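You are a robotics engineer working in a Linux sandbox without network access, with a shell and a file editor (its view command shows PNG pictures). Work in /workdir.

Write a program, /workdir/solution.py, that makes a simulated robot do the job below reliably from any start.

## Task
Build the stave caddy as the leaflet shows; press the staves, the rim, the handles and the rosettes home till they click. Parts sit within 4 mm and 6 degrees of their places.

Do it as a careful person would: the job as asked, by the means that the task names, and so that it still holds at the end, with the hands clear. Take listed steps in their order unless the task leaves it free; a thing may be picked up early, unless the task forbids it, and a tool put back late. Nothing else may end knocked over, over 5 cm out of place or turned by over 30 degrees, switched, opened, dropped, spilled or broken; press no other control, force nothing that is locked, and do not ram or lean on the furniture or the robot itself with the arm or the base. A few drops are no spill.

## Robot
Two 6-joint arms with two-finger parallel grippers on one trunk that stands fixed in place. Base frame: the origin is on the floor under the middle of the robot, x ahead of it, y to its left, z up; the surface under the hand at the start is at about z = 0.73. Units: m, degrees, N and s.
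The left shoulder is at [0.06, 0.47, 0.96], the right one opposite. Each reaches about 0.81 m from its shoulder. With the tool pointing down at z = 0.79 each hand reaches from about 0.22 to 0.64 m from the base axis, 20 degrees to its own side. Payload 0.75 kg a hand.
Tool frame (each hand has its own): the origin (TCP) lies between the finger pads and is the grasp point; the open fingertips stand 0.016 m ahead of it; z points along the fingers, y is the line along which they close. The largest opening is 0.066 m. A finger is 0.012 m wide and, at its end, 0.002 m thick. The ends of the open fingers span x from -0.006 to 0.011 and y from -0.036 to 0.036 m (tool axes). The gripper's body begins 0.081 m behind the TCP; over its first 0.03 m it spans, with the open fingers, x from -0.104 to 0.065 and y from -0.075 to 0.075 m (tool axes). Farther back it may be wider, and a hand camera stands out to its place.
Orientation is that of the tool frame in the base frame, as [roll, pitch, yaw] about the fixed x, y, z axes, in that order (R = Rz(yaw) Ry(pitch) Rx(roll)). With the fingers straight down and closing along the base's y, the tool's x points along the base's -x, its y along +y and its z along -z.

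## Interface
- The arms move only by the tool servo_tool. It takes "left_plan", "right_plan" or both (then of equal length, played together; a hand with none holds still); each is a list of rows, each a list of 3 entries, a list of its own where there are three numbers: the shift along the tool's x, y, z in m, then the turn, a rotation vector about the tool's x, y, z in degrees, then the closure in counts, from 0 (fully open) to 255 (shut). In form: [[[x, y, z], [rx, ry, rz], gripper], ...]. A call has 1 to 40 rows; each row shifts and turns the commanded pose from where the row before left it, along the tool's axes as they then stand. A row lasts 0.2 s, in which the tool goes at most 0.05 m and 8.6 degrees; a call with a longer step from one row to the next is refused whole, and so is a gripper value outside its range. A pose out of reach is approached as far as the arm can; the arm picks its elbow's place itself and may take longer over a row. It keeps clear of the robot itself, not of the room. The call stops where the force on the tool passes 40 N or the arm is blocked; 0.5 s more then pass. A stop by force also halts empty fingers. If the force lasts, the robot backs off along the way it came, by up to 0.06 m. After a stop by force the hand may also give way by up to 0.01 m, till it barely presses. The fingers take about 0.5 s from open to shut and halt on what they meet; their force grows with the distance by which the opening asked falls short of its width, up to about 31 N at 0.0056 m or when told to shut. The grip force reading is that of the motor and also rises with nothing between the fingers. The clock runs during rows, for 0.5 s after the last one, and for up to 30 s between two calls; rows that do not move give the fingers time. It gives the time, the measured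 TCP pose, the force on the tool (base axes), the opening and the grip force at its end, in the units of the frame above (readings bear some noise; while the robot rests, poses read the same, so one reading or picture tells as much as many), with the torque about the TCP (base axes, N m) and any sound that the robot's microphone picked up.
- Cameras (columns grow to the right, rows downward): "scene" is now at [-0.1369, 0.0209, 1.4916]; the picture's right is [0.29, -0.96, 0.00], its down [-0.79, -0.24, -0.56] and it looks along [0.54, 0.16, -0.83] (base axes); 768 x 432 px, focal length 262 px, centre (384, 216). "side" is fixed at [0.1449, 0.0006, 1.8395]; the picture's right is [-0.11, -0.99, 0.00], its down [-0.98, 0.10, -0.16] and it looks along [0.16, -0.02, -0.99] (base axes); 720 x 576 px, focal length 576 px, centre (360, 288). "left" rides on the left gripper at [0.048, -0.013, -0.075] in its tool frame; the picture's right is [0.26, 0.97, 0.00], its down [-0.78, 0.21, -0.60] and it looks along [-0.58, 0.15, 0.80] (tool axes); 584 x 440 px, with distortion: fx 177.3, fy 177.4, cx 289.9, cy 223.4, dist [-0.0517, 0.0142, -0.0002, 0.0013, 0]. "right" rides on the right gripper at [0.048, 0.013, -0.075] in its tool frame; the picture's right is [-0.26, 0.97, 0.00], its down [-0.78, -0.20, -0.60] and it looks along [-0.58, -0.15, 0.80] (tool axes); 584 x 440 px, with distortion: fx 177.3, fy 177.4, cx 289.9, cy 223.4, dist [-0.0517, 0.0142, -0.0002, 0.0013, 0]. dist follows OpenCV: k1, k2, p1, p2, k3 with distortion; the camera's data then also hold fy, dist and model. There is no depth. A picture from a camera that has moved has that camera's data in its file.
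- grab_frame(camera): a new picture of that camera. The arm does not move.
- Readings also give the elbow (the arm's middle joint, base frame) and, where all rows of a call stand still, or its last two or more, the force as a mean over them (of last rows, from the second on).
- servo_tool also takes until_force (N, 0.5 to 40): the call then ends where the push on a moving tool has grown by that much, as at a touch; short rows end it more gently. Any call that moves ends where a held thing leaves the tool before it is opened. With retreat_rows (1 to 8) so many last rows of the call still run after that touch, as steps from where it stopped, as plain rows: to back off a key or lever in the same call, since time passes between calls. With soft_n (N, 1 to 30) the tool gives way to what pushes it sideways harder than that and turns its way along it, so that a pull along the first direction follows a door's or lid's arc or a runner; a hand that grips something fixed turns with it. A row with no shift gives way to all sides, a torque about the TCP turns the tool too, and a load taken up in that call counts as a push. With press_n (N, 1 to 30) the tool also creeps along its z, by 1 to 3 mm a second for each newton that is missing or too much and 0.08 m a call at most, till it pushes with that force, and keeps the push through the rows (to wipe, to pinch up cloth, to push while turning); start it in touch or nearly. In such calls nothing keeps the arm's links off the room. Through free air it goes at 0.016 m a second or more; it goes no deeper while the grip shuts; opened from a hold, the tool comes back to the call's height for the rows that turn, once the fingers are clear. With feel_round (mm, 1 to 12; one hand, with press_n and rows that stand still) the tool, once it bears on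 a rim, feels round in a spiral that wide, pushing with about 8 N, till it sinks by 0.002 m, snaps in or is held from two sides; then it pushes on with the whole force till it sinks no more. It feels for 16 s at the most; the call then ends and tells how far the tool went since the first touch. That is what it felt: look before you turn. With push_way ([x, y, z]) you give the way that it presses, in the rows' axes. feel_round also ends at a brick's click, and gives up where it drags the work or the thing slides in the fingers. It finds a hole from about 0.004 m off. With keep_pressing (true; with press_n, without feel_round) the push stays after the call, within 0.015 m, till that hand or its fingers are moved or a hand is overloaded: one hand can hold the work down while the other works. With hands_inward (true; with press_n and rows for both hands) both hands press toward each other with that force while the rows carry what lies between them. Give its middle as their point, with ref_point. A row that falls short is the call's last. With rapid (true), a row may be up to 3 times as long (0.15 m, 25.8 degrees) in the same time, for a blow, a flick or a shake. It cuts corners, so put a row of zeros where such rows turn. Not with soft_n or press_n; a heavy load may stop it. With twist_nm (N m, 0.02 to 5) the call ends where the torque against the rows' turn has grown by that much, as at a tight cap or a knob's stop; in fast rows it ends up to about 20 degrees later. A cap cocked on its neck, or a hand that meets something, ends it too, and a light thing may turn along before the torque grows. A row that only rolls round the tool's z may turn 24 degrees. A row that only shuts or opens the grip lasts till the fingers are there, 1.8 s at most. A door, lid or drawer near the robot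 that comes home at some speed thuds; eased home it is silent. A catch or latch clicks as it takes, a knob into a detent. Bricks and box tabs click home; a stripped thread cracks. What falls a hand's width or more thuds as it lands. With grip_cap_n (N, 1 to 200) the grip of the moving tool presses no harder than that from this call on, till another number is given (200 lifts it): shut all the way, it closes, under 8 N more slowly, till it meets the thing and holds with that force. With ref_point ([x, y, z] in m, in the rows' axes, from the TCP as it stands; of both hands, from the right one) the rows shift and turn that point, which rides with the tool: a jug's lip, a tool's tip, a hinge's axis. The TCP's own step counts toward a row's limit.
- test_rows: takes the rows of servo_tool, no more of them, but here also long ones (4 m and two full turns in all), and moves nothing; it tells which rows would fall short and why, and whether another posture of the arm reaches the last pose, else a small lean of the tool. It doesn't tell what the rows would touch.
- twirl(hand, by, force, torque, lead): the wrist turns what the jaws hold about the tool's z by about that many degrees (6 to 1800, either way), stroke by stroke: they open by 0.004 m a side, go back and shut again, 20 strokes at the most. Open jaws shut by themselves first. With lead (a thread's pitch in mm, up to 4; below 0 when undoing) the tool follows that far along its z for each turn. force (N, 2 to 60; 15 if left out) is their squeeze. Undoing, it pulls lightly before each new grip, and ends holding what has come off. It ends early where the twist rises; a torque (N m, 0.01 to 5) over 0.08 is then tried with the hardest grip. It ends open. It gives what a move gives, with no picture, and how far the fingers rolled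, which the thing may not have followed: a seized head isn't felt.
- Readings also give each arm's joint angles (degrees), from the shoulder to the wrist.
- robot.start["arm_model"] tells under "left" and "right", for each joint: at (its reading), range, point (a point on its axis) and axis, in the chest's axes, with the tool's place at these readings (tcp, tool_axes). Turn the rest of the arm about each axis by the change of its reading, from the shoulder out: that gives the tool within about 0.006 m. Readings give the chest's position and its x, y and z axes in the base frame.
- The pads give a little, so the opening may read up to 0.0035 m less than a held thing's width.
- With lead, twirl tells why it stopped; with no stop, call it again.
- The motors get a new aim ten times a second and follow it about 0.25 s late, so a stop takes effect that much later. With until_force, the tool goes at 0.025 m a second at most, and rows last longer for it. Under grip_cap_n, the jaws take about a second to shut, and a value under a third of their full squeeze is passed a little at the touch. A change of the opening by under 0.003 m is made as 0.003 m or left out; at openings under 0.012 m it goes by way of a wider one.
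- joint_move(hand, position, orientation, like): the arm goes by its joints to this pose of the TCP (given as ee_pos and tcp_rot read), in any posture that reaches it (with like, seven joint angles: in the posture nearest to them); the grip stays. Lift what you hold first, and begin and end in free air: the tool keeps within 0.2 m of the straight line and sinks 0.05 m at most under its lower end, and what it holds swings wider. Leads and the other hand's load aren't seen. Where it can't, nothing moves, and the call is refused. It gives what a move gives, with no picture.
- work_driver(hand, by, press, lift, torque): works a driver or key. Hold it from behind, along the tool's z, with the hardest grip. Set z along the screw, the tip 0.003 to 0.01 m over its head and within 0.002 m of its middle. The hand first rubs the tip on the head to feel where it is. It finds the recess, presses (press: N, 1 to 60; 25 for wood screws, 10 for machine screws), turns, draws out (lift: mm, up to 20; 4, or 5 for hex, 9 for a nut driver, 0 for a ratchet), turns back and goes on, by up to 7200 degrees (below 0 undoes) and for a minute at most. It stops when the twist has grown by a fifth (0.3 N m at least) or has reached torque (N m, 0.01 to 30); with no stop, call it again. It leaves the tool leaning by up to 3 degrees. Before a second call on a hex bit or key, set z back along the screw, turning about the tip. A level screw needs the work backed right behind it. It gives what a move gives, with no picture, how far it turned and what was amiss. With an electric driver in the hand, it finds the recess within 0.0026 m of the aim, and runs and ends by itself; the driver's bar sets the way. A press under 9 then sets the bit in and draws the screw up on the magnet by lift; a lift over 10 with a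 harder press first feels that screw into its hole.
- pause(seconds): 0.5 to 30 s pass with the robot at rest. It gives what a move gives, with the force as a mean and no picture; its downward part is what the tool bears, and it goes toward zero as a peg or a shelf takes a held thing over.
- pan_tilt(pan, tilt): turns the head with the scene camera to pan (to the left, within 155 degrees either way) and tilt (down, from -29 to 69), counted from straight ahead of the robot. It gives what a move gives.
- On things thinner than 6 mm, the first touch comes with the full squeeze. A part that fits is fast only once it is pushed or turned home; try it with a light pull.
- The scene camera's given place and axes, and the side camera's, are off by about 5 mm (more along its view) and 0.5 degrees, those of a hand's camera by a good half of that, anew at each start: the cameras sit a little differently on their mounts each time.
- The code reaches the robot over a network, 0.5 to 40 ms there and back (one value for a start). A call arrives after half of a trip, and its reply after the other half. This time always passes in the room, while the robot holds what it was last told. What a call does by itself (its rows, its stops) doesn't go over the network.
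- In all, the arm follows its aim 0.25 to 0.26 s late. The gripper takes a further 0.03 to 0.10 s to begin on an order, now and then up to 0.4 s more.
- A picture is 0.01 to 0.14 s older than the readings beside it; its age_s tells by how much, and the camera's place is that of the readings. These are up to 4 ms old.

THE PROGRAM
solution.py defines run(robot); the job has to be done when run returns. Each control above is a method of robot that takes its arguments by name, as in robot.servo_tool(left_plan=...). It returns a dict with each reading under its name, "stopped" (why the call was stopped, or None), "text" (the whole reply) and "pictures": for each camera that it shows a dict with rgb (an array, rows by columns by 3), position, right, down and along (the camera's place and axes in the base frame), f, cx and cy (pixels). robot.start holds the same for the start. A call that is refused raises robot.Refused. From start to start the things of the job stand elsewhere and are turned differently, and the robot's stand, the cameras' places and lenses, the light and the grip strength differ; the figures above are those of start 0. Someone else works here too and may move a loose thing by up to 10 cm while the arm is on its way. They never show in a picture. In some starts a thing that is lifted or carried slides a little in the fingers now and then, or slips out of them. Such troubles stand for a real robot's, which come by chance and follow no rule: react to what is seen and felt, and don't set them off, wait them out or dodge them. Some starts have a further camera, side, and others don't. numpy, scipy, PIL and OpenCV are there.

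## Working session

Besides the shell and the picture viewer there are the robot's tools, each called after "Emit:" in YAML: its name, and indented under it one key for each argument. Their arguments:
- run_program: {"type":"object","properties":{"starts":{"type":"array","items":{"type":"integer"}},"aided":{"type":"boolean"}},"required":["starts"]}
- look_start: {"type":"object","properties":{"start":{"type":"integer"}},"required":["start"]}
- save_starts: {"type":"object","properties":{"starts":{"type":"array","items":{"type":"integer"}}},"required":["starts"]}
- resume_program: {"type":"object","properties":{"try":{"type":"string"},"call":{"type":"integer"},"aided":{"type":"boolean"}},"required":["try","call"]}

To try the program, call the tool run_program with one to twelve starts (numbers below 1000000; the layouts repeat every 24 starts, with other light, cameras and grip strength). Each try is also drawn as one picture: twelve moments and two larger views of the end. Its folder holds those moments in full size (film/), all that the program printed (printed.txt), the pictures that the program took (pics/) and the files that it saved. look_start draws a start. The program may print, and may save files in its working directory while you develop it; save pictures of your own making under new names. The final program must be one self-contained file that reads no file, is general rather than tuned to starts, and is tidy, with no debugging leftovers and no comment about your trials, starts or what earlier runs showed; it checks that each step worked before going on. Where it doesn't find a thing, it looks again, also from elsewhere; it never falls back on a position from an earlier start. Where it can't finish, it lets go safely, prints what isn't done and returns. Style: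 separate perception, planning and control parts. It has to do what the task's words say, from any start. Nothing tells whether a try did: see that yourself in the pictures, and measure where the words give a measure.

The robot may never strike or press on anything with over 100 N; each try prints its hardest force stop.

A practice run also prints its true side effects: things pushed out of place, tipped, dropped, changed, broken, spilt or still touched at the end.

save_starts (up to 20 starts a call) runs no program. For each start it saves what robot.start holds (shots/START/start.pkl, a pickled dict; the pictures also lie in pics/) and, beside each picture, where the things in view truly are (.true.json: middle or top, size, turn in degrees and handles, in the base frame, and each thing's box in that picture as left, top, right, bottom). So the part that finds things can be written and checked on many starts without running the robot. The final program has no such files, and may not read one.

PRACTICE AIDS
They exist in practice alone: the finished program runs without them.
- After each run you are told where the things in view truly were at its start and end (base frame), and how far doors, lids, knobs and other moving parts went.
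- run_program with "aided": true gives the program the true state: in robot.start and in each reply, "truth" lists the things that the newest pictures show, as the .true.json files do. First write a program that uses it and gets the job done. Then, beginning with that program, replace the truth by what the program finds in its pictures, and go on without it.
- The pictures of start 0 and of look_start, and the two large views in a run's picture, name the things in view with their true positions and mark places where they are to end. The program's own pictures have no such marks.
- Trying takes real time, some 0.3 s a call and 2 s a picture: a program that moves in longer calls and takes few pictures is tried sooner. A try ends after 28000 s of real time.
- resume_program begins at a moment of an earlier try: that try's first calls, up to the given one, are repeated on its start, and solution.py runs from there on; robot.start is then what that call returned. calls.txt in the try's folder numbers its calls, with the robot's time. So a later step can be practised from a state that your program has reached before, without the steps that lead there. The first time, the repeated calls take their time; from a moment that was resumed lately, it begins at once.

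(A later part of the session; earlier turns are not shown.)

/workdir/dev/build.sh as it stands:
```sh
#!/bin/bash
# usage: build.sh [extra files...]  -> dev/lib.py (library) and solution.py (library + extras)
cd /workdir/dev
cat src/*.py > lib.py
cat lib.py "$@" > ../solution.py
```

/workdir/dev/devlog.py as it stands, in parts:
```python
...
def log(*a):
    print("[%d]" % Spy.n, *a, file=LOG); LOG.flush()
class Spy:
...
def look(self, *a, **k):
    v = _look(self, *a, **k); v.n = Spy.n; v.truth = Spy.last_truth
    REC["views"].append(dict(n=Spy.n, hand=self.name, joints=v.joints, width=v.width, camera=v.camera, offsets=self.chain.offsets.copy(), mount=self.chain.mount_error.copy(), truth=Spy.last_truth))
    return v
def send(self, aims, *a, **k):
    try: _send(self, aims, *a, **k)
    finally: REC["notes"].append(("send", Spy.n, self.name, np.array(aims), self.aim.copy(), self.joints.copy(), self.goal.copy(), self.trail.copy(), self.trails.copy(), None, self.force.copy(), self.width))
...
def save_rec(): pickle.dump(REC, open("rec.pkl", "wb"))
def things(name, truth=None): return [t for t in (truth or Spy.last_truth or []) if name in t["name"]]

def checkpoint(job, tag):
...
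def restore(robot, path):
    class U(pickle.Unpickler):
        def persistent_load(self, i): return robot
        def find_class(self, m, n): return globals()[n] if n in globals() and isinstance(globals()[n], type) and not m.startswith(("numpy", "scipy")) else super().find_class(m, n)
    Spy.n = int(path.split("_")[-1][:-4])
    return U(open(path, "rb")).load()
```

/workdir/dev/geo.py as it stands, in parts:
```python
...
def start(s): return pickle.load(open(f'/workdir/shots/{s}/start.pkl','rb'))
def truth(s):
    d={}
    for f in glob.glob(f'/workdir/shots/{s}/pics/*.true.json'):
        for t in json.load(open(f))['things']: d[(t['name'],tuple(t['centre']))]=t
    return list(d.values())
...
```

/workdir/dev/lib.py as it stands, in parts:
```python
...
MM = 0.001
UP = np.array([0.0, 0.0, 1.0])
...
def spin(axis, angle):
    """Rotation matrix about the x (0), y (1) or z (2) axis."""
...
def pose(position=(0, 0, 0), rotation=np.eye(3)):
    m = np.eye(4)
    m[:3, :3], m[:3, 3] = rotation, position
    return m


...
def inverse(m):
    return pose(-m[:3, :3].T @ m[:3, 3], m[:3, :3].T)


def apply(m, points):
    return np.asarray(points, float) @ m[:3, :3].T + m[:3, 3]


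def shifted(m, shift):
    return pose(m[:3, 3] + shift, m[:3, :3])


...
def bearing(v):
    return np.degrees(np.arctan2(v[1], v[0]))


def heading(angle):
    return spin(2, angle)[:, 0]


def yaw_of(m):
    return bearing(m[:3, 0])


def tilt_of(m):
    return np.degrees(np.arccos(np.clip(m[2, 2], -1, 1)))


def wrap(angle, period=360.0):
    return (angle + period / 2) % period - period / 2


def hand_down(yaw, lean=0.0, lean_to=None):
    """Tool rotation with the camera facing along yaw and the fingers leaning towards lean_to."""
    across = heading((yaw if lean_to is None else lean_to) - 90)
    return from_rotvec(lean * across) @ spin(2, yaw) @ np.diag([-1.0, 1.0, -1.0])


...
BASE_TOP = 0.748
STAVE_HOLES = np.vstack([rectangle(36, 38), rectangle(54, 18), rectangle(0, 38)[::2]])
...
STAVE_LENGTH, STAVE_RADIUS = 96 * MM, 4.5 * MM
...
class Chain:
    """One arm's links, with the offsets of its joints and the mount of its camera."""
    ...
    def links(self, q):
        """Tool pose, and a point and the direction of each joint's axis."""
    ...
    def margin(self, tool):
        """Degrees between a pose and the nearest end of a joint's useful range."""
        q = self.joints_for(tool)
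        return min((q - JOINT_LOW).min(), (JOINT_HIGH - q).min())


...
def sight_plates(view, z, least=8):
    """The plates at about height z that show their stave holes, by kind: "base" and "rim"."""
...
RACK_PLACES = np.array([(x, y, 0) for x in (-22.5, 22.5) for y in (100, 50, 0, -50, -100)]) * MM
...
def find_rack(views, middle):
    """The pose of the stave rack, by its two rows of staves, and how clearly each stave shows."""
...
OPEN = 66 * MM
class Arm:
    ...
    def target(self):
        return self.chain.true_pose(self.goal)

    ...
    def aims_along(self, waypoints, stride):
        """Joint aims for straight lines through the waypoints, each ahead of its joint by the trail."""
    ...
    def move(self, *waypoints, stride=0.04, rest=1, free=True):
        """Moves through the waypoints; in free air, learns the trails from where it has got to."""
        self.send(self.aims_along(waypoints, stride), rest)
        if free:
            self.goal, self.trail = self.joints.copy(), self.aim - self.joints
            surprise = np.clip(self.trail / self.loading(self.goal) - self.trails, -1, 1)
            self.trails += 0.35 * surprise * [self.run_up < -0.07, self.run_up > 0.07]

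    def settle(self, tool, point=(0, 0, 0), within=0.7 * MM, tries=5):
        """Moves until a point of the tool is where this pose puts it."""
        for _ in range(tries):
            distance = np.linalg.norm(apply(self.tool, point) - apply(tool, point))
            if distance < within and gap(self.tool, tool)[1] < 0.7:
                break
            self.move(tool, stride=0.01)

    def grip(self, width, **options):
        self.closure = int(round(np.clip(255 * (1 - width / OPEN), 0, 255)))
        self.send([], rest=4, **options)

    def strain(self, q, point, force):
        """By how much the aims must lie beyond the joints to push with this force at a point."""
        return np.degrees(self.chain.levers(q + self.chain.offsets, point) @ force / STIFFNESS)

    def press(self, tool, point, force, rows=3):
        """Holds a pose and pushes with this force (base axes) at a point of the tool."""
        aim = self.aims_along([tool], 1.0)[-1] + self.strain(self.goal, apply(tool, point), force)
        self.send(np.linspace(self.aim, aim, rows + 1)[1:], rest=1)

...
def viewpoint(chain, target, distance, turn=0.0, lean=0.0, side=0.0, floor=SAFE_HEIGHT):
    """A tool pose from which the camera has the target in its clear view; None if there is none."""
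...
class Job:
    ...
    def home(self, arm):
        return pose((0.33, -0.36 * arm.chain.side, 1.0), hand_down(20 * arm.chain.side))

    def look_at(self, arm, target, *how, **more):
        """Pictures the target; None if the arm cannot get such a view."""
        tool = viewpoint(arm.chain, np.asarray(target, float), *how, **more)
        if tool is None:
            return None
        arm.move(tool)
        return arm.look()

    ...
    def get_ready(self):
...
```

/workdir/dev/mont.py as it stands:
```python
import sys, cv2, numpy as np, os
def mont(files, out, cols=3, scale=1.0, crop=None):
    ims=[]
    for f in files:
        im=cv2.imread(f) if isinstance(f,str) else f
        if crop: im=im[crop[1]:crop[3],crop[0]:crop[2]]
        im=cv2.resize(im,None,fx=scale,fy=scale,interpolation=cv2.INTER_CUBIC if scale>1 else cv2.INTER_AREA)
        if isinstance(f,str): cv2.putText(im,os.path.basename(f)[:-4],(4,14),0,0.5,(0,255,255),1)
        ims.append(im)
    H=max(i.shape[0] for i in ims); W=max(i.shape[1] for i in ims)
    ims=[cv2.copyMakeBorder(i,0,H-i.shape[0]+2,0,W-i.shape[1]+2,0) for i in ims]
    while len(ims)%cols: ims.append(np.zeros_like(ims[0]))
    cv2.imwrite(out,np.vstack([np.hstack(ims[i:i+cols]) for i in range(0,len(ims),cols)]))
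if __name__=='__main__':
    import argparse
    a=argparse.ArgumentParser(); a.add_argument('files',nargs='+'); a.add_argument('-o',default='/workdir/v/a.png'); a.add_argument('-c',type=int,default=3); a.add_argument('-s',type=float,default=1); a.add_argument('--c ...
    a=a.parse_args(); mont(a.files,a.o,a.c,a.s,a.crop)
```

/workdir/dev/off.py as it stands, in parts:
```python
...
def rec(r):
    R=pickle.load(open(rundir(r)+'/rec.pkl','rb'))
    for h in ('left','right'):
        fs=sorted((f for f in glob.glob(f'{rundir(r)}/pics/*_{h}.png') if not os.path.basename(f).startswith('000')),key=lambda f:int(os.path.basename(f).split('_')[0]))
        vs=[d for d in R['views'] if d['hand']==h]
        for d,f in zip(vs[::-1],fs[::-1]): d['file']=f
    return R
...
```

View /workdir/v/a.png

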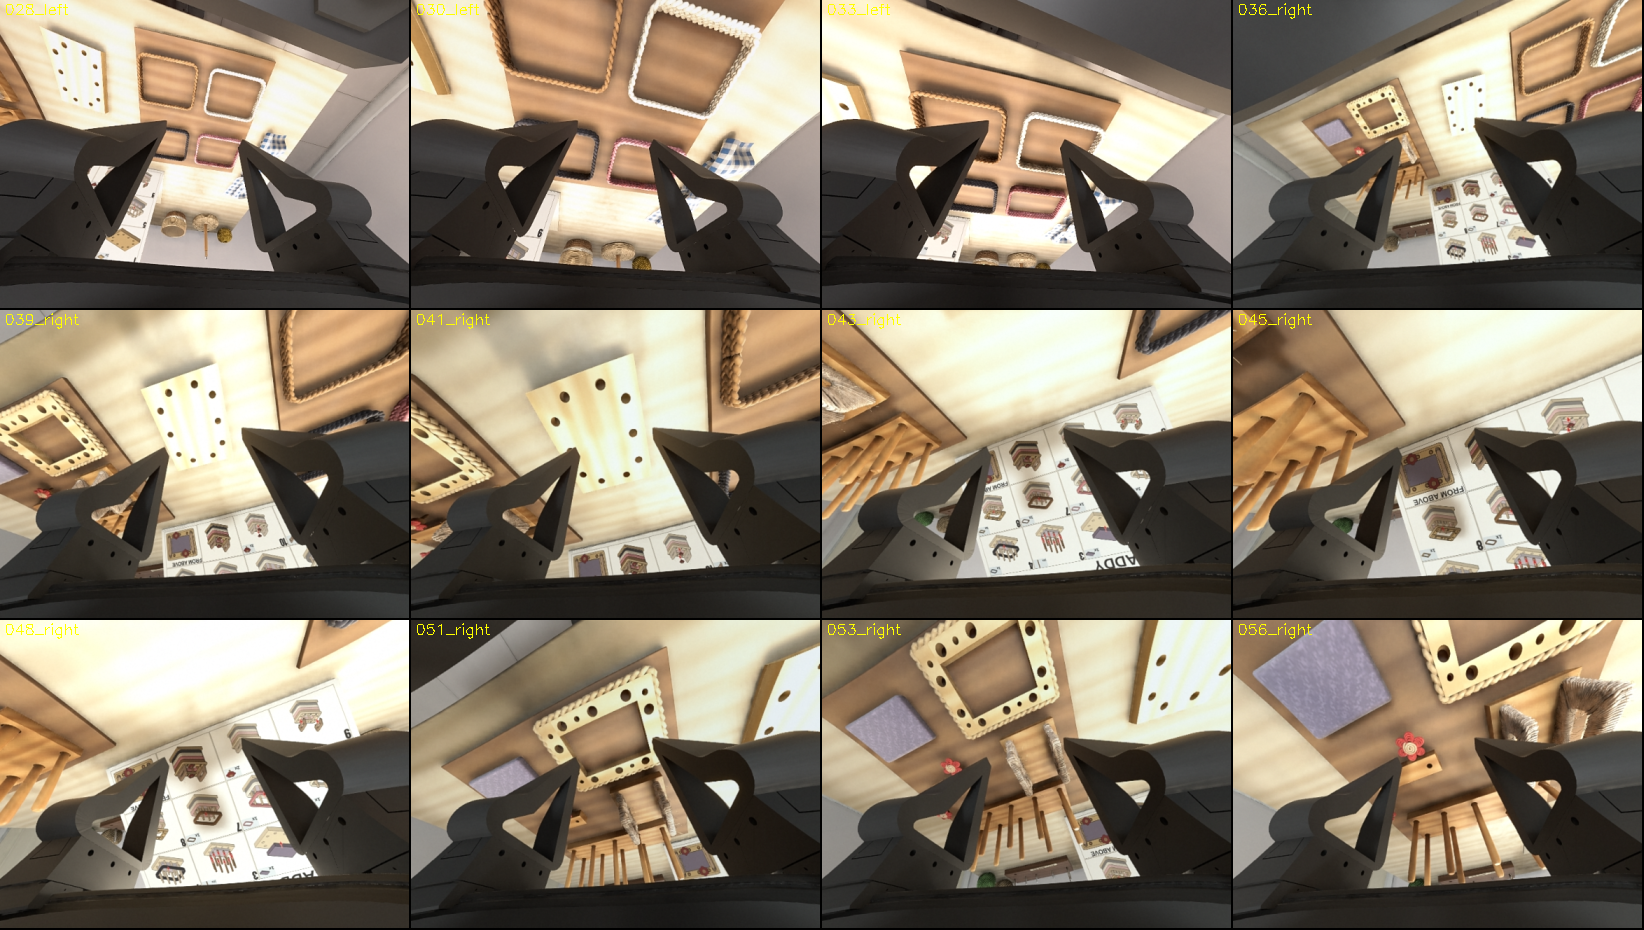

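```bash
cd /workdir/dev; cat > e5.py <<'EOF'

def state(a, tag=""):
    T = a.tool; r = a.reply
    log(tag, "p", T[:3, 3] * 1000, "err", (T - a.target)[:3, 3] * 1000, "F", a.force, "tq", r[a.name + "_torque"], "w", round(a.width * 1000, 1), "gf", r[a.name + "_finger_force"], "aim-q", a.aim - a.joints)
def run(robot):
    robot = Spy(robot)
    try:
        job = Job(robot); P = job.get_ready()
        for (c, n, z, s), p in zip(job.records, P): log(c.side, n, len(s.holes), p[:3, 3] * 1000, round(wrap(yaw_of(p), 180), 2), round(tilt_of(p), 2))
        for a in (job.left, job.right): log(a.chain.offsets, a.chain.mount_error)
        job.left.move(job.home(job.left))
        checkpoint(job, "ready")
        a = job.right; B = job.places["base"]; c = B[:3, 3]
        obs = viewpoint(job.left.chain, c + [0, 0, 0.02], 0.26, 0, 50, floor=0.82); job.left.move(obs)
        R = hand_down(bearing(c - a.chain.shoulder), 10)
        tip = np.array([0, 0, 0.0166])
        at = lambda p, R: pose(p - R @ tip, R)
        a.grip(0.05)
        a.move(at(c + [0, 0, 0.13], R), at(c + [0, 0, 0.01], R)); a.settle(at(c + [0, 0, 0.01], R)); state(a, "hover")
        for dz in (6, 3, 1, -1, -3):
            a.move(at(c + [0, 0, dz * MM], R), free=False); state(a, "dz %d" % dz)
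        job.left.look()
        T = at(c + [0, 0, 0], R)
        for f in (5, 10, 15, 20, 25, 10, 5):
            a.press(T, tip, [0, 0, -f]); state(a, "press %d" % f)
        job.left.look()
        T2 = at(c + [-0.02, -0.03, 0], spin(2, -20) @ R)
        aims = [q + a.strain(q, c, [0, 0, -5]) for q in a.aims_along([T2], 0.006)]
        a.send(aims); state(a, "dragged")
        job.left.look()
        a.move(shifted(a.tool, [0, 0, 0.05]), free=False); a.grip(OPEN)
        v = job.look_at(a, c, 0.22); s = sight_plates(v, BASE_TOP)["base"]
        log("base", s.plate[:3, 3] * 1000, yaw_of(s.plate), "before", c * 1000, yaw_of(B), things("base"))
    except Exception:
        log(traceback.format_exc()); print(traceback.format_exc()[-400:])
    finally:
        save_rec()
EOF
./build.sh devlog.py e5.py
```

```text
(no output)
```

Emit:
run_program:
  starts: [0]
  aided: true

```text
start 0: the program ran to its end; ended at 74 s after 44 calls; force stops 0; side effects: none; picture: runs/011_start0/film.png
truly, at the start (base frame, m): drilled caddy base middle [0.343, 0.019, 0.739], turned -5.0 degrees; lining pad middle [0.28, -0.36, 0.745], turned -90.0 degrees; plaited band middle [0.466, 0.233, 0.747], turned -86.0 degrees; plaited band middle [0.296, 0.382, 0.747], turned -86.0 degrees; plaited band middle [0.456, 0.393, 0.747], turned -86.0 degrees; plaited band middle [0.307, 0.223, 0.747], turned -86.0 degrees; wooden stave middle [0.475, -0.175, 0.786], turned -90.0 degrees; wooden stave middle [0.475, -0.225, 0.786], turned -90.0 degrees; wooden stave middle [0.475, -0.275, 0.786], turned -90.0 degrees; wooden stave middle [0.475, -0.325, 0.786], turned -90.0 degrees; wooden stave middle [0.475, -0.375, 0.786], turned -90.0 degrees; wooden stave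 middle [0.52, -0.175, 0.786], turned -90.0 degrees; wooden stave middle [0.52, -0.225, 0.786], turned -90.0 degrees; wooden stave middle [0.52, -0.275, 0.786], turned -90.0 degrees; wooden stave middle [0.52, -0.325, 0.786], turned -90.0 degrees; wooden stave middle [0.52, -0.375, 0.786], turned -90.0 degrees
truly, at the end (base frame, m): drilled caddy base middle [0.343, 0.019, 0.739], turned -5.0 degrees; lining pad middle [0.28, -0.36, 0.745], turned -90.0 degrees; plaited band middle [0.466, 0.233, 0.747], turned -86.0 degrees; plaited band middle [0.296, 0.382, 0.747], turned -86.0 degrees; plaited band middle [0.456, 0.393, 0.747], turned -86.0 degrees; plaited band middle [0.307, 0.223, 0.747], turned -86.0 degrees; wooden stave middle [0.475, -0.175, 0.786], turned -90.0 degrees; wooden stave middle [0.475, -0.225, 0.786], turned -90.0 degrees; wooden stave middle [0.475, -0.275, 0.786], turned -90.0 degrees; wooden stave middle [0.475, -0.325, 0.786], turned -90.0 degrees; wooden stave middle [0.475, -0.375, 0.786], turned -90.0 degrees; wooden stave middle [0.52, -0.175, 0.786], turned -90.0 degrees; wooden stave middle [0.52, -0.225, 0.786], turned -90.0 degrees; wooden stave middle [0.52, -0.275, 0.786], turned -90.0 degrees; wooden stave middle [0.52, -0.325, 0.786], turned -90.0 degrees; wooden stave middle [0.52, -0.375, 0.786], turned -90.0 degrees
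          ~~~~~~~~~~~~~~~^^^^^^^^^^^^^^^^^^^
  File "solution.py", line 734, in aims_along
    distance, angle = gap(start, end)
                      ~~~^^^^^^^^^^^^
  File "solution.py", line 77, in gap
    return np.linalg.norm(a[:3, 3] - b[:3, 3]), np.linalg.norm(to_rotvec(a[:3, :3].T @ b[:3, :3]))
                                     ~^^^^^^^
TypeError: 'NoneType' object is not subscriptable
```

```bash
cd /workdir/dev; tail -32 ../runs/011_start0/log.txt | head -24 | cut -c1-160; ls ../runs/011_start0/*.pkl
cat >> devlog.py <<'EOF'

def state(a, tag=""):
    T = a.tool; r = a.reply
    log(tag, "p", T[:3, 3] * 1000, "err", (T - a.target)[:3, 3] * 1000, "F", a.force, "tq", r[a.name + "_torque"], "w", round(a.width * 1000, 1), "gf", r[a.name + "_finger_force"], "aim-q", a.aim - a.joints)
def observe(arm, c, d=0.2, z=0.83):
    out = bearing(c - arm.chain.shoulder)
    for lean in range(70, 0, -3):
        T = pose(np.array([c[0], c[1], z]) - d * heading(out), hand_down(out, lean))
        if arm.chain.margin(T) > 0: break
    log("observer lean", lean)
    arm.move(shifted(T, [0, 0, 0.05]), T)
def guarded(f):
    def run(robot):
        robot = Spy(robot)
        try: f(robot)
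        except Exception:
            log(traceback.format_exc()); print(traceback.format_exc()[-300:])
        finally: save_rec()
    return run
EOF
cat > e5.py <<'EOF'

@guarded
def run(robot):
        job = restore(robot, "/workdir/runs/011_start0/ck_44.pkl")
        a = job.right; B = job.places["base"]; c = B[:3, 3]
        observe(job.left, c, 0.13)
        R = hand_down(bearing(c - a.chain.shoulder), 10)
        tip = np.array([0, 0, 0.0166])
        at = lambda p, R: pose(p - R @ tip, R)
        a.grip(0.05)
        a.move(at(c + [0, 0, 0.13], R), at(c + [0, 0, 0.01], R)); a.settle(at(c + [0, 0, 0.01], R)); state(a, "hover")
        for dz in (6, 3, 1, -1, -3):
            a.move(at(c + [0, 0, dz * MM], R), free=False); state(a, "dz %d" % dz)
        job.left.look()
        T = at(c + [0, 0, 0], R)
        for f in (5, 10, 15, 20, 25, 10, 5):
            a.press(T, tip, [0, 0, -f]); state(a, "press %d" % f)
        job.left.look()
        T2 = at(c + [-0.02, -0.03, 0], spin(2, -20) @ R)
        aims = [q + a.strain(q, c, [0, 0, -5]) for q in a.aims_along([T2], 0.006)]
        a.send(aims); state(a, "dragged")
        job.left.look()
        a.move(shifted(a.tool, [0, 0, 0.05]), free=False); a.grip(OPEN)
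        job.left.move(job.home(job.left))
        v = job.look_at(a, c, 0.22); s = sight_plates(v, BASE_TOP)["base"]
        log("base", s.plate[:3, 3] * 1000, yaw_of(s.plate), "before", c * 1000, yaw_of(B), things("base"))
EOF
./build.sh devlog.py e5.py
```

```text
[43] 1.0 base 10 [345.04  24.16 747.7 ] -4.36 0.24
[43] 1.0 base 10 [345.05  24.54 747.25] -4.25 0.58
[43] 1.0 rim 10 [ 282.73 -200.13  750.32] -89.62 0.22
[43] 1.0 rim 10 [ 282.92 -200.41  750.4 ] -89.6 0.41
[43] 1.0 rim 10 [ 283.25 -200.32  750.66] -89.69 0.15
[43] 1.0 rim 10 [ 283.06 -200.31  750.49] -89.73 0.28
[43] -1.0 base 10 [345.03  24.18 747.78] -3.4 0.24
[43] -1.0 base 10 [345.2   23.74 748.37] -3.31 0.3
[43] -1.0 base 10 [345.39  23.61 748.16] -3.4 0.4
[43] -1.0 base 10 [344.58  23.72 747.26] -3.49 0.35
[43] -1.0 base 10 [344.89  23.8  747.98] -3.37 0.16
[43] -1.0 base 10 [345.62  23.14 749.41] -3.23 0.25
[43] -1.0 base 10 [345.67  24.08 747.22] -3.36 0.33
[43] -1.0 base 10 [345.23  24.14 747.96] -3.39 0.7
[43] [-2.26 -0.23  0.27  2.45  3.47 -1.46] [ 2.12 -1.46 -6.   -0.14  0.03  0.07]
[43] [-1.03 -0.33 -0.36  4.62 -0.49  2.92] [ 0.4  -0.41 -5.68 -0.21  0.19 -0.06]
[44] checkpoint ready
[44] Traceback (most recent call last):
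  File "solution.py", line 933, in run
    obs = viewpoint(job.left.chain, c + [0, 0, 0.02], 0.26, 0, 50, floor=0.82); job.left.move(obs)
                                                                                ~~~~~~~~~~~~~^^^^^
  File "solution.py", line 749, in move
    self.send(self.aims_along(waypoints, stride), rest)
              ~~~~~~~~~~~~~~~^^^^^^^^^^^^^^^^^^^
../runs/011_start0/ck_44.pkl
../runs/011_start0/rec.pkl
```

Emit:
resume_program:
  try: "011_start0"
  call: 44
  aided: true

```text
start 0: the program ran to its end; ended at 119 s after 26 calls; force stops 0; side effects: none; picture: runs/012_start0/film.png
truly, at the start (base frame, m): drilled caddy base middle [0.343, 0.019, 0.739], turned -5.0 degrees; lining pad middle [0.28, -0.36, 0.745], turned -90.0 degrees; plaited band middle [0.466, 0.233, 0.747], turned -86.0 degrees; plaited band middle [0.296, 0.382, 0.747], turned -86.0 degrees; plaited band middle [0.456, 0.393, 0.747], turned -86.0 degrees; plaited band middle [0.307, 0.223, 0.747], turned -86.0 degrees; wooden stave middle [0.475, -0.175, 0.786], turned -90.0 degrees; wooden stave middle [0.475, -0.225, 0.786], turned -90.0 degrees; wooden stave middle [0.475, -0.275, 0.786], turned -90.0 degrees; wooden stave middle [0.475, -0.325, 0.786], turned -90.0 degrees; wooden stave middle [0.475, -0.375, 0.786], turned -90.0 degrees; wooden stave middle [0.52, -0.175, 0.786], turned -90.0 degrees; wooden stave middle [0.52, -0.225, 0.786], turned -90.0 degrees; wooden stave middle [0.52, -0.275, 0.786], turned -90.0 degrees; wooden stave middle [0.52, -0.325, 0.786], turned -90.0 degrees; wooden stave middle [0.52, -0.375, 0.786], turned -90.0 degrees
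truly, at the end (base frame, m): drilled caddy base middle [0.339, 0.004, 0.739], turned -10.0 degrees; lining pad middle [0.28, -0.36, 0.745], turned -90.0 degrees; plaited band middle [0.466, 0.233, 0.747], turned -86.0 degrees; plaited band middle [0.296, 0.382, 0.747], turned -86.0 degrees; plaited band middle [0.456, 0.393, 0.747], turned -86.0 degrees; plaited band middle [0.307, 0.223, 0.747], turned -86.0 degrees; wooden stave middle [0.475, -0.175, 0.786], turned -90.0 degrees; wooden stave middle [0.475, -0.225, 0.786], turned -90.0 degrees; wooden stave middle [0.475, -0.275, 0.786], turned -90.0 degrees; wooden stave middle [0.475, -0.325, 0.786], turned -90.0 degrees; wooden stave middle [0.475, -0.375, 0.786], turned -90.0 degrees; wooden stave middle [0.52, -0.175, 0.786], turned -90.0 degrees; wooden stave middle [0.52, -0.225, 0.786], turned -90.0 degrees; wooden stave middle [0.52, -0.275, 0.786], turned -90.0 degrees; wooden stave middle [0.52, -0.325, 0.786], turned -90.0 degrees; wooden stave middle [0.52, -0.375, 0.786], turned -90.0 degrees
```

```bash
cd /workdir/dev; cat ../runs/012_start0/log.txt | cut -c1-260; python3 mont.py $(ls ../runs/012_start0/pics/*_left.png ../runs/012_start0/pics/*_right.png | grep -v /000) -c 3 -s 0.8
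```

```text
[44] observer lean 25
[49] hover p [344.12  21.26 774.19] err [0. 0. 0.] F [ 0.5  1.2 -1.3] tq [0.0, 0.03, 0.0] w 50.0 gf 0.0 aim-q [-0.22 -2.09 -0.7  -0.06 -0.32  0.01]
[50] dz 6 p [342.8   21.69 770.84] err [-0.99  0.04  0.49] F [0.2 1.3 1.4] tq [-0.01, 0.04, 0.02] w 50.0 gf 0.1 aim-q [ 0.24 -0.5  -0.29 -0.04 -0.09  0.26]
[51] dz 3 p [342.76  21.76 767.  ] err [-1.03  0.12 -0.34] F [-0.3 -0.7  1.9] tq [-0.07, 0.02, 0.05] w 50.0 gf 0.1 aim-q [ 0.19 -0.6  -0.28  0.13 -0.    0.09]
[52] dz 1 p [342.87  21.76 766.3 ] err [-0.91  0.11  0.96] F [-1.3 -1.2  3.3] tq [-0.14, 0.0, -0.03] w 50.0 gf 0.1 aim-q [ 0.2  -0.47 -0.26  0.13 -0.16  0.09]
[53] dz -1 p [342.97  21.76 766.31] err [-0.81  0.12  2.96] F [-1.1 -3.4  7.7] tq [-0.14, 0.03, 0.05] w 50.0 gf 0.0 aim-q [ 0.21 -0.27 -0.23  0.13 -0.38  0.1 ]
[54] dz -3 p [343.19  22.15 766.32] err [-0.59  0.5   4.97] F [-1.1 -3.9  7.4] tq [-0.16, 0.02, 0.02] w 50.0 gf 0.2 aim-q [ 0.21 -0.08 -0.19  0.12 -0.51  0.1 ]
[56] press 5 p [343.09  22.25 766.31] err [-0.7   0.6   1.97] F [1.4 2.5 1.7] tq [0.02, -0.09, 0.0] w 50.0 gf 0.0 aim-q [ 0.2  -1.17  0.2   0.12  0.09  0.09]
[57] press 10 p [343.02  21.94 766.32] err [-0.76  0.29  1.97] F [4.2 4.4 6.2] tq [-0.06, -0.11, 0.03] w 50.0 gf 0.2 aim-q [ 0.21 -0.43  0.32  0.12  0.61  0.08]
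[58] press 15 p [342.5   20.73 766.58] err [-1.28 -0.92  2.23] F [ 1.8  3.7 10.7] tq [0.05, -0.04, -0.02] w 49.9 gf 0.1 aim-q [0.19 0.41 0.31 0.25 0.98 0.07]
[59] press 20 p [341.74  19.98 766.57] err [-2.04 -1.67  2.23] F [ 3.   3.8 14.6] tq [-0.1, -0.07, 0.05] w 50.0 gf 0.1 aim-q [0.18 1.04 0.7  0.16 0.93 0.05]
[60] press 25 p [341.72  19.89 766.67] err [-2.07 -1.76  2.32] F [ 2.8  2.9 17.6] tq [0.01, -0.16, 0.0] w 50.0 gf 0.0 aim-q [0.19 1.63 1.18 0.16 1.06 0.07]
[61] press 10 p [341.36  19.92 766.45] err [-2.42 -1.73  2.11] F [1.1 0.  7.2] tq [-0.01, 0.04, 0.03] w 50.0 gf 0.1 aim-q [ 0.15 -0.34  0.26  0.17 -0.11  0.05]
[62] press 5 p [341.39  20.1  766.46] err [-2.4  -1.54  2.11] F [0.4 1.  2.9] tq [-0.06, 0.05, -0.02] w 50.0 gf 0.0 aim-q [ 0.14 -0.93 -0.19  0.17 -0.27  0.03]
[64] dragged p [321.5  -7.  766.3] err [-1.52  0.7   1.96] F [3.1 5.7 2.2] tq [0.06, 0.05, 0.01] w 49.7 gf 0.1 aim-q [ 0.31 -0.92  0.01 -0.12  0.57  0.32]
[70] base [341.     9.22 748.16] 170.45315248628435 before [345.23  24.14 748.  ] -3.3855691923069684 [{'name': 'drilled caddy base', 'centre': [0.339, 0.004, 0.739], 'size': [0.136, 0.104, 0.018], 'yaw': -10.0, 'tilt': 0, 'foot_top_z': [0.73, 0.748]}]
```

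View /workdir/v/a.png

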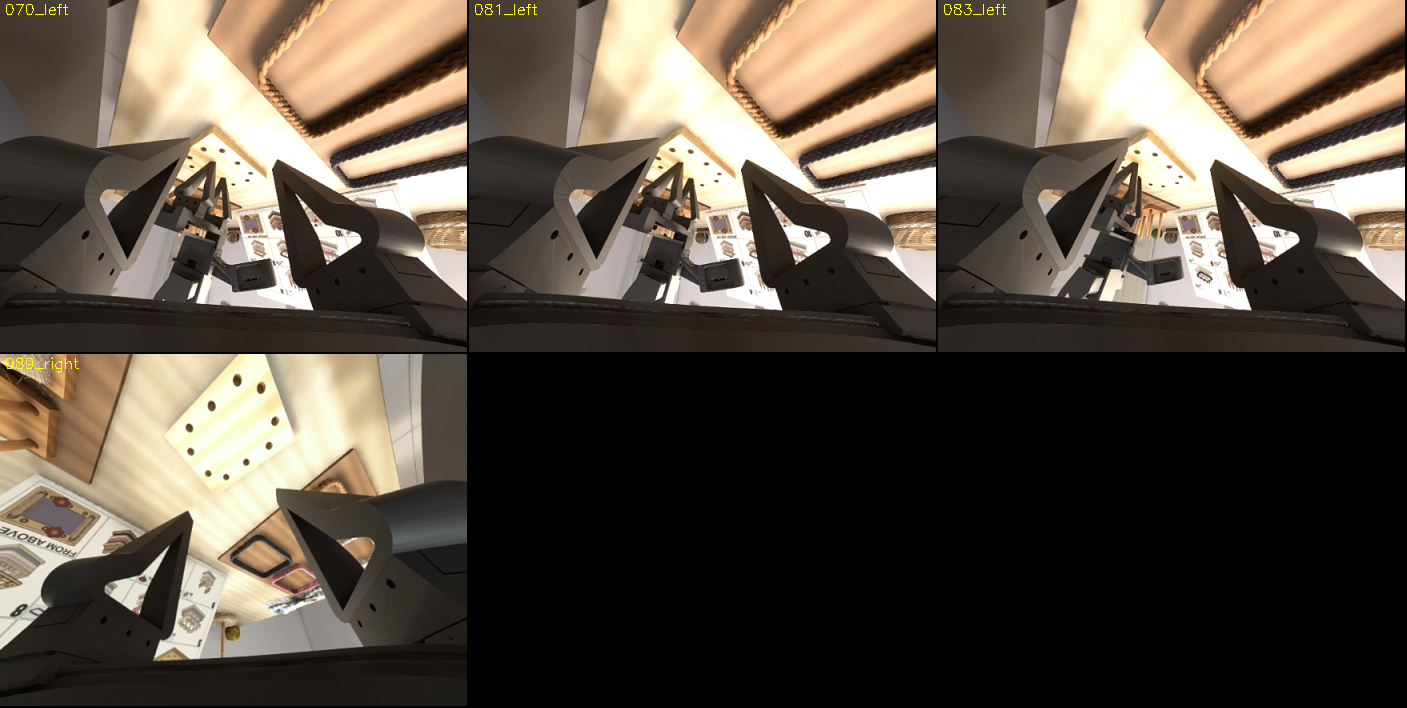

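```bash
cd /workdir/dev; cat > k1.py <<'EOF'
from off import *
import sys
X=[];Y=[];Q=[]
for run in sys.argv[1:]:
    R=rec(run); calls={c[0]:c for c in R['calls']}; ch=Chain('right')
    for n in R['notes']:
        if n[2]!='right' or n[1]<49 or n[1]>64: continue
        r=calls[n[1]][3]; q=n[5]; T,pts,axes=ch.links(q)
        tau=np.cross(axes,T[:3,3]-pts)@np.array(r['right_wrist_force'])+axes@np.array(r['right_torque'])
        X.append(np.radians(n[4]-q));Y.append(-tau)
X=np.array(X);Y=np.array(Y)
for j in range(6):
    p=np.polyfit(X[:,j],Y[:,j],1); print(j,p,np.std(Y[:,j]-np.polyval(p,X[:,j])),np.degrees(X[:,j].std()))
print(np.c_[np.degrees(X[:,[1,2,4]]),Y[:,[1,2,4]]])
EOF
python3 k1.py 012_start0
python3 - <<'EOF'
import geo,numpy as np
for s in range(24):
    T=geo.truth(s); b=[t for t in T if 'base' in t['name']][0]; p=[t for t in T if 'pad' in t['name']]; S=np.array([t['centre'] for t in T if 'stave' in t['name']]); Bn=np.array([t['centre'] for t in T if 'band' in t['name']])
    print(s,b['centre'][:2],b['yaw'],'pad',p[0]['centre'][:2] if p else None,p[0]['yaw'] if p else None,'rack',S.mean(0)[:2].round(3),'bands x',Bn[:,0].min(),Bn[:,0].max(),'y',Bn[:,1].min())
EOF
```

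```text
0 [19.29  0.09] 0.3330871685075442 0.11509543516082635
1 [187.02   4.73] 1.2141813149193375 0.8858914170750021
2 [240.75   2.01] 0.7676350342788285 0.46257106896246497
3 [44.6   0.09] 0.17232632571281176 0.09908761683945762
4 [71.89  0.24] 0.30881639430594626 0.525380542932216
5 [-1.9   0.02] 0.029758681608477146 0.0833454502959997
[[-2.09 -0.7  -0.32 -0.5   0.04  0.2 ]
 [-0.5  -0.29 -0.09  1.    0.8   0.26]
 [-0.6  -0.28 -0.    0.85  0.23 -0.16]
 [-0.47 -0.26 -0.16  1.4   0.27 -0.35]
 [-0.27 -0.23 -0.38  3.5   0.92 -0.6 ]
 [-0.08 -0.19 -0.51  3.23  0.67 -0.71]
 [-1.17  0.2   0.09  1.59  1.54  0.67]
 [-0.43  0.32  0.61  4.66  3.84  1.33]
 [ 0.41  0.31  0.98  6.89  4.61  1.2 ]
 [ 1.04  0.7   0.93  9.08  5.85  1.31]
 [ 1.63  1.18  1.06 10.72  6.55  1.35]
 [-0.34  0.26 -0.11  4.11  2.25  0.27]
 [-0.93 -0.19 -0.27  1.76  1.14  0.22]
 [-0.92  0.01  0.57  2.47  3.03  1.37]]
0 [0.343, 0.019] -5.0 pad [0.28, -0.36] -90.0 rack [ 0.497 -0.275] bands x 0.296 0.466 y 0.223
1 [0.292, 0.07] -88.0 pad [0.211, -0.334] -157.0 rack [ 0.447 -0.225] bands x 0.24 0.438 y 0.236
2 [0.368, 0.042] -63.0 pad [0.304, -0.406] -87.0 rack [ 0.486 -0.272] bands x 0.289 0.451 y 0.229
3 [0.406, 0.079] 166.0 pad [0.273, -0.351] -129.0 rack [ 0.502 -0.221] bands x 0.291 0.524 y 0.247
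4 [0.461, 0.054] -151.0 pad [0.393, -0.372] 45.0 rack [ 0.581 -0.246] bands x 0.376 0.577 y 0.266
5 [0.561, -0.003] -110.0 pad [0.371, -0.382] -24.0 rack [ 0.598 -0.275] bands x 0.376 0.579 y 0.173
6 [0.468, 0.02] -149.0 pad [0.33, -0.36] -90.0 rack [ 0.548 -0.275] bands x 0.33 0.539 y 0.218
7 [0.408, -0.051] 32.0 pad [0.335, -0.446] -83.0 rack [ 0.542 -0.336] bands x 0.364 0.533 y 0.166
8 [0.434, 0.072] -26.0 pad [0.269, -0.34] -3.0 rack [ 0.489 -0.215] bands x 0.288 0.475 y 0.254
9 [0.533, -0.029] 114.0 pad [0.444, -0.457] -168.0 rack [ 0.648 -0.325] bands x 0.451 0.613 y 0.201
10 [0.48, 0.039] 35.0 pad [0.324, -0.313] -87.0 rack [ 0.536 -0.216] bands x 0.358 0.524 y 0.268
11 [0.36, -0.018] -160.0 pad [0.211, -0.399] -164.0 rack [ 0.446 -0.296] bands x 0.227 0.498 y 0.179
12 [0.509, -0.051] 96.0 pad [0.321, -0.518] 26.0 rack [ 0.529 -0.38 ] bands x 0.347 0.532 y 0.116
13 [0.539, -0.002] 130.0 pad [0.366, -0.417] -88.0 rack [ 0.58  -0.325] bands x 0.384 0.553 y 0.214
14 [0.355, -0.015] -12.0 pad [0.27, -0.456] 74.0 rack [ 0.501 -0.317] bands x 0.28 0.474 y 0.189
15 [0.549, -0.061] 159.0 pad [0.377, -0.342] 129.0 rack [ 0.599 -0.324] bands x 0.384 0.579 y 0.132
16 [0.518, 0.02] -78.0 pad [0.337, -0.392] -54.0 rack [ 0.548 -0.275] bands x 0.342 0.542 y 0.212
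17 [0.363, -0.095] 104.0 pad [0.232, -0.461] -91.0 rack [ 0.452 -0.382] bands x 0.234 0.45 y 0.1
18 [0.528, 0.03] 169.0 pad [0.392, -0.351] 95.0 rack [ 0.604 -0.226] bands x 0.403 0.574 y 0.236
19 [0.51, 0.013] 179.0 pad [0.395, -0.343] 82.0 rack [ 0.593 -0.267] bands x 0.391 0.659 y 0.197
20 [0.425, -0.079] 14.0 pad [0.33, -0.513] 177.0 rack [ 0.542 -0.359] bands x 0.362 0.558 y 0.128
21 [0.544, -0.046] -64.0 pad [0.399, -0.43] 2.0 rack [ 0.603 -0.336] bands x 0.389 0.592 y 0.152
22 [0.416, -0.033] 59.0 pad [0.351, -0.434] -87.0 rack [ 0.548 -0.325] bands x 0.342 0.512 y 0.14
23 [0.563, -0.001] 15.0 pad [0.449, -0.475] 132.0 rack [ 0.591 -0.33 ] bands x 0.41 0.641 y 0.185
```

```bash
cd /workdir/dev; cat > e6.py <<'EOF'

@guarded
def run(robot):
        job = restore(robot, "/workdir/runs/011_start0/ck_44.pkl")
        a = job.right; B = job.places["base"]; c = B[:3, 3]
        S = np.mean([t["centre"] for t in things("stave", robot.start.get("truth"))] or [[0.4975, -0.275, 0.786]], 0)
        rack, sc = find_rack([job.look_at(a, S, 0.24, t, 15) for t in (-25, 25)], S)
        job.places["rack"] = rack
        log(rack[:3, 3], yaw_of(rack), sc)
        checkpoint(job, "rack")
        holes = sorted(apply(B, STAVE_HOLES), key=lambda h: -np.linalg.norm(h - a.chain.shoulder))
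        staves = apply(rack, RACK_PLACES)
        for k, (lean, depth) in enumerate([(20, 4), (20, 4), (20, 10)]):
            top = staves[k] + STAVE_LENGTH * UP
            T = pose(top - depth * MM * UP, hand_down(bearing(top - a.chain.shoulder), lean))
            a.closure = int(255 * (1 - 0.03 / OPEN))
            a.move(shifted(a.target, (0.94 - a.target[2, 3]) * UP), shifted(T, 0.11 * UP), shifted(T, 0.035 * UP)); a.settle(shifted(T, 0.035 * UP)); a.look()
            a.move(T, stride=0.015); a.settle(T); state(a, "at stave"); a.look()
            a.grip(0); state(a, "gripped"); G = a.tool
            foot = apply(inverse(G), staves[k]); log("foot in hand", foot * 1000)
            a.move(shifted(T, 0.03 * UP), stride=0.01, free=False); state(a, "lifted"); a.look()
            h = holes[k]; R = hand_down(bearing(h - a.chain.shoulder), lean)
            at = lambda p: pose(p - R @ foot, R)
            a.move(shifted(T, 0.115 * UP), at(h + 0.105 * UP), at(h + 0.012 * UP)); a.settle(at(h + 0.012 * UP), foot); state(a, "over"); a.look()
            a.move(at(h + 0.003 * UP)); a.settle(at(h + 0.003 * UP), foot, within=0.5 * MM); state(a, "hover"); a.look()
            checkpoint(job, "hover")
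            for dz in (0, -3, -6, -9):
                a.move(at(h + dz * MM * UP), free=False); log("foot", (apply(a.tool, foot) - h) * 1000); state(a, "dz %d" % dz)
            a.look()
            for f in (5, 10, 15, 20, 25, 30):
                a.press(at(h + min(0, (apply(a.tool, foot) - h)[2] - 0.001) * UP), foot, [0, 0, -f]); log("foot", (apply(a.tool, foot) - h) * 1000); state(a, "press %d" % f)
            a.look()
            a.press(a.tool, foot, [0, 0, 0]); a.grip(0.025)
            a.move(shifted(a.tool, 0.04 * UP), free=False); a.look()
EOF
./build.sh devlog.py e6.py
```

```text
(no output)
```

Emit:
resume_program:
  try: "011_start0"
  call: 44

```text
start 0: the program ran to its end; ended at 139 s after 44 calls; force stops 0; side effects: none; picture: runs/013_start0/film.png
truly, at the start (base frame, m): drilled caddy base middle [0.343, 0.019, 0.739], turned -5.0 degrees; lining pad middle [0.28, -0.36, 0.745], turned -90.0 degrees; plaited band middle [0.466, 0.233, 0.747], turned -86.0 degrees; plaited band middle [0.296, 0.382, 0.747], turned -86.0 degrees; plaited band middle [0.456, 0.393, 0.747], turned -86.0 degrees; plaited band middle [0.307, 0.223, 0.747], turned -86.0 degrees; wooden stave middle [0.475, -0.175, 0.786], turned -90.0 degrees; wooden stave middle [0.475, -0.225, 0.786], turned -90.0 degrees; wooden stave middle [0.475, -0.275, 0.786], turned -90.0 degrees; wooden stave middle [0.475, -0.325, 0.786], turned -90.0 degrees; wooden stave middle [0.475, -0.375, 0.786], turned -90.0 degrees; wooden stave middle [0.52, -0.175, 0.786], turned -90.0 degrees; wooden stave middle [0.52, -0.225, 0.786], turned -90.0 degrees; wooden stave middle [0.52, -0.275, 0.786], turned -90.0 degrees; wooden stave middle [0.52, -0.325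, 0.786], turned -90.0 degrees; wooden stave middle [0.52, -0.375, 0.786], turned -90.0 degrees
truly, at the end (base frame, m): drilled caddy base middle [0.346, 0.022, 0.739], turned -3.0 degrees; lining pad middle [0.28, -0.36, 0.745], turned -90.0 degrees; plaited band middle [0.466, 0.233, 0.747], turned -86.0 degrees; plaited band middle [0.296, 0.382, 0.747], turned -86.0 degrees; plaited band middle [0.456, 0.393, 0.747], turned -86.0 degrees; plaited band middle [0.307, 0.223, 0.747], turned -86.0 degrees; wooden stave middle [0.384, 0.058, 0.784], turned -75.0 degrees; wooden stave middle [0.475, -0.225, 0.786], turned -90.0 degrees; wooden stave middle [0.475, -0.275, 0.786], turned -90.0 degrees; wooden stave middle [0.475, -0.325, 0.786], turned -90.0 degrees; wooden stave middle [0.475, -0.375, 0.786], turned -90.0 degrees; wooden stave middle [0.52, -0.175, 0.786], turned -90.0 degrees; wooden stave middle [0.52, -0.225, 0.786], turned -90.0 degrees; wooden stave middle [0.52, -0.275, 0.786], turned -90.0 degrees; wooden stave middle [0.52, -0.325, 0.786], turned -90.0 degrees; wooden stave middle [0.52, -0.375, 0.786], turned -90.0 degrees
~~^^^^^^^^^^^^^^^^^^^^^
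  File "solution.py", line 727, in send
    raise Trouble("the %s arm was stopped: %s" % (self.name, self.reply["stopped"]))
<run_path>.Trouble: the right arm was stopped: stopped in row 3 (right hand): the held thing left the tool; the commanded pose is now the measured one
```

```bash
cd /workdir/dev; grep -v "^ " ../runs/013_start0/log.txt | sed 's/ tq \[[^]]*\]//; s/ aim-q.*//' | cut -c1-200; python3 mont.py $(ls ../runs/013_start0/pics/*_right.png | grep -v /000 | tail -8) -c 4 -s 1.6 --crop 200 60 440 300
```

```text
[48] [ 0.5  -0.27  0.74] 0.5250000000000001 [0.55 0.6  0.54 0.45 0.43 0.51 0.6  0.64 0.56 0.41]
[48] checkpoint rack
[59] at stave p [ 477.45 -170.11  830.15] err [0. 0. 0.] F [ 1.8  1.1 -0.7] w 30.0 gf 0.1
[61] gripped p [ 477.8  -169.16  830.79] err [0.35 0.95 0.64] F [ 2.   0.2 -0.1] w 7.5 gf 31.1
[61] foot in hand [32.35 -0.02 86.97]
[62] lifted p [ 477.38 -168.8   858.51] err [-0.16  0.48 -1.49] F [ 0.6 -0.2 -0.9] w 7.5 gf 30.8
[69] over p [383.37  59.72 850.04] err [0. 0. 0.] F [1.6 2.  0.9] w 7.5 gf 30.7
[76] hover p [383.58  61.16 844.37] err [0. 0. 0.] F [-1.9 -2.7  0.1] w 7.5 gf 31.1
[77] checkpoint hover
[78] foot [ 0.45  0.42 -0.06]
[78] dz 0 p [383.79  60.71 840.73] err [ 0.05  0.18 -0.05] F [0.4 0.3 0.4] w 7.5 gf 30.7
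[79] foot [ 0.51  0.53 -1.75]
[79] dz -3 p [383.83  60.8  839.04] err [0.09 0.28 1.25] F [-0.8 -1.7  3.4] w 7.4 gf 30.8
[80] foot [ 1.81  1.96 -1.74]
[80] dz -6 p [384.71  61.74 839.05] err [0.97 1.21 4.26] F [0.2 0.3 4. ] w 7.6 gf 31.2
[81] foot [ 2.4   3.39 -1.5 ]
[81] dz -9 p [385.    62.58 839.29] err [1.27 2.06 7.5 ] F [-0.1 -1.4  7.6] w 7.6 gf 31.4
[83] foot [-2.42 -4.25 -2.33]
[83] press 5 p [381.78  57.75 838.44] err [-1.96 -2.77  0.14] F [-1.6 -2.5  0.1] w 7.6 gf 30.9
[84] foot [ -3.61  -6.7  -12.46]
[84] press 10 p [380.98  56.2  828.28] err [-2.76 -4.32 -9.18] F [0.6 0.8 5.6] w 7.5 gf 30.7
[85]    >> heard: snap
[85] foot [ -1.98  -4.25 -16.42]
[85] press 15 p [382.3   57.72 824.35] err [-1.44 -2.8  -2.98] F [ 0.1 -0.7 17.6] w 7.6 gf 30.5
[86] foot [ -4.07  -8.42 -27.04]
[86] press 20 p [380.96  54.81 813.68] err [-2.78 -5.71 -9.69] F [ 2.6  4.9 16.2] w 7.6 gf 31.0
[87] foot [ -7.89 -14.27 -46.12]
[87] press 25 p [378.35  50.53 794.5 ] err [ -5.39  -9.99 -18.24] F [ 2.5  4.4 15.5] w 7.4 gf 31.2
[88]    >> stopped in row 3 (right hand): the held thing left the tool; the commanded pose is now the measured one
[88] Traceback (most recent call last):
<run_path>.Trouble: the right arm was stopped: stopped in row 3 (right hand): the held thing left the tool; the commanded pose is now the measured one
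```

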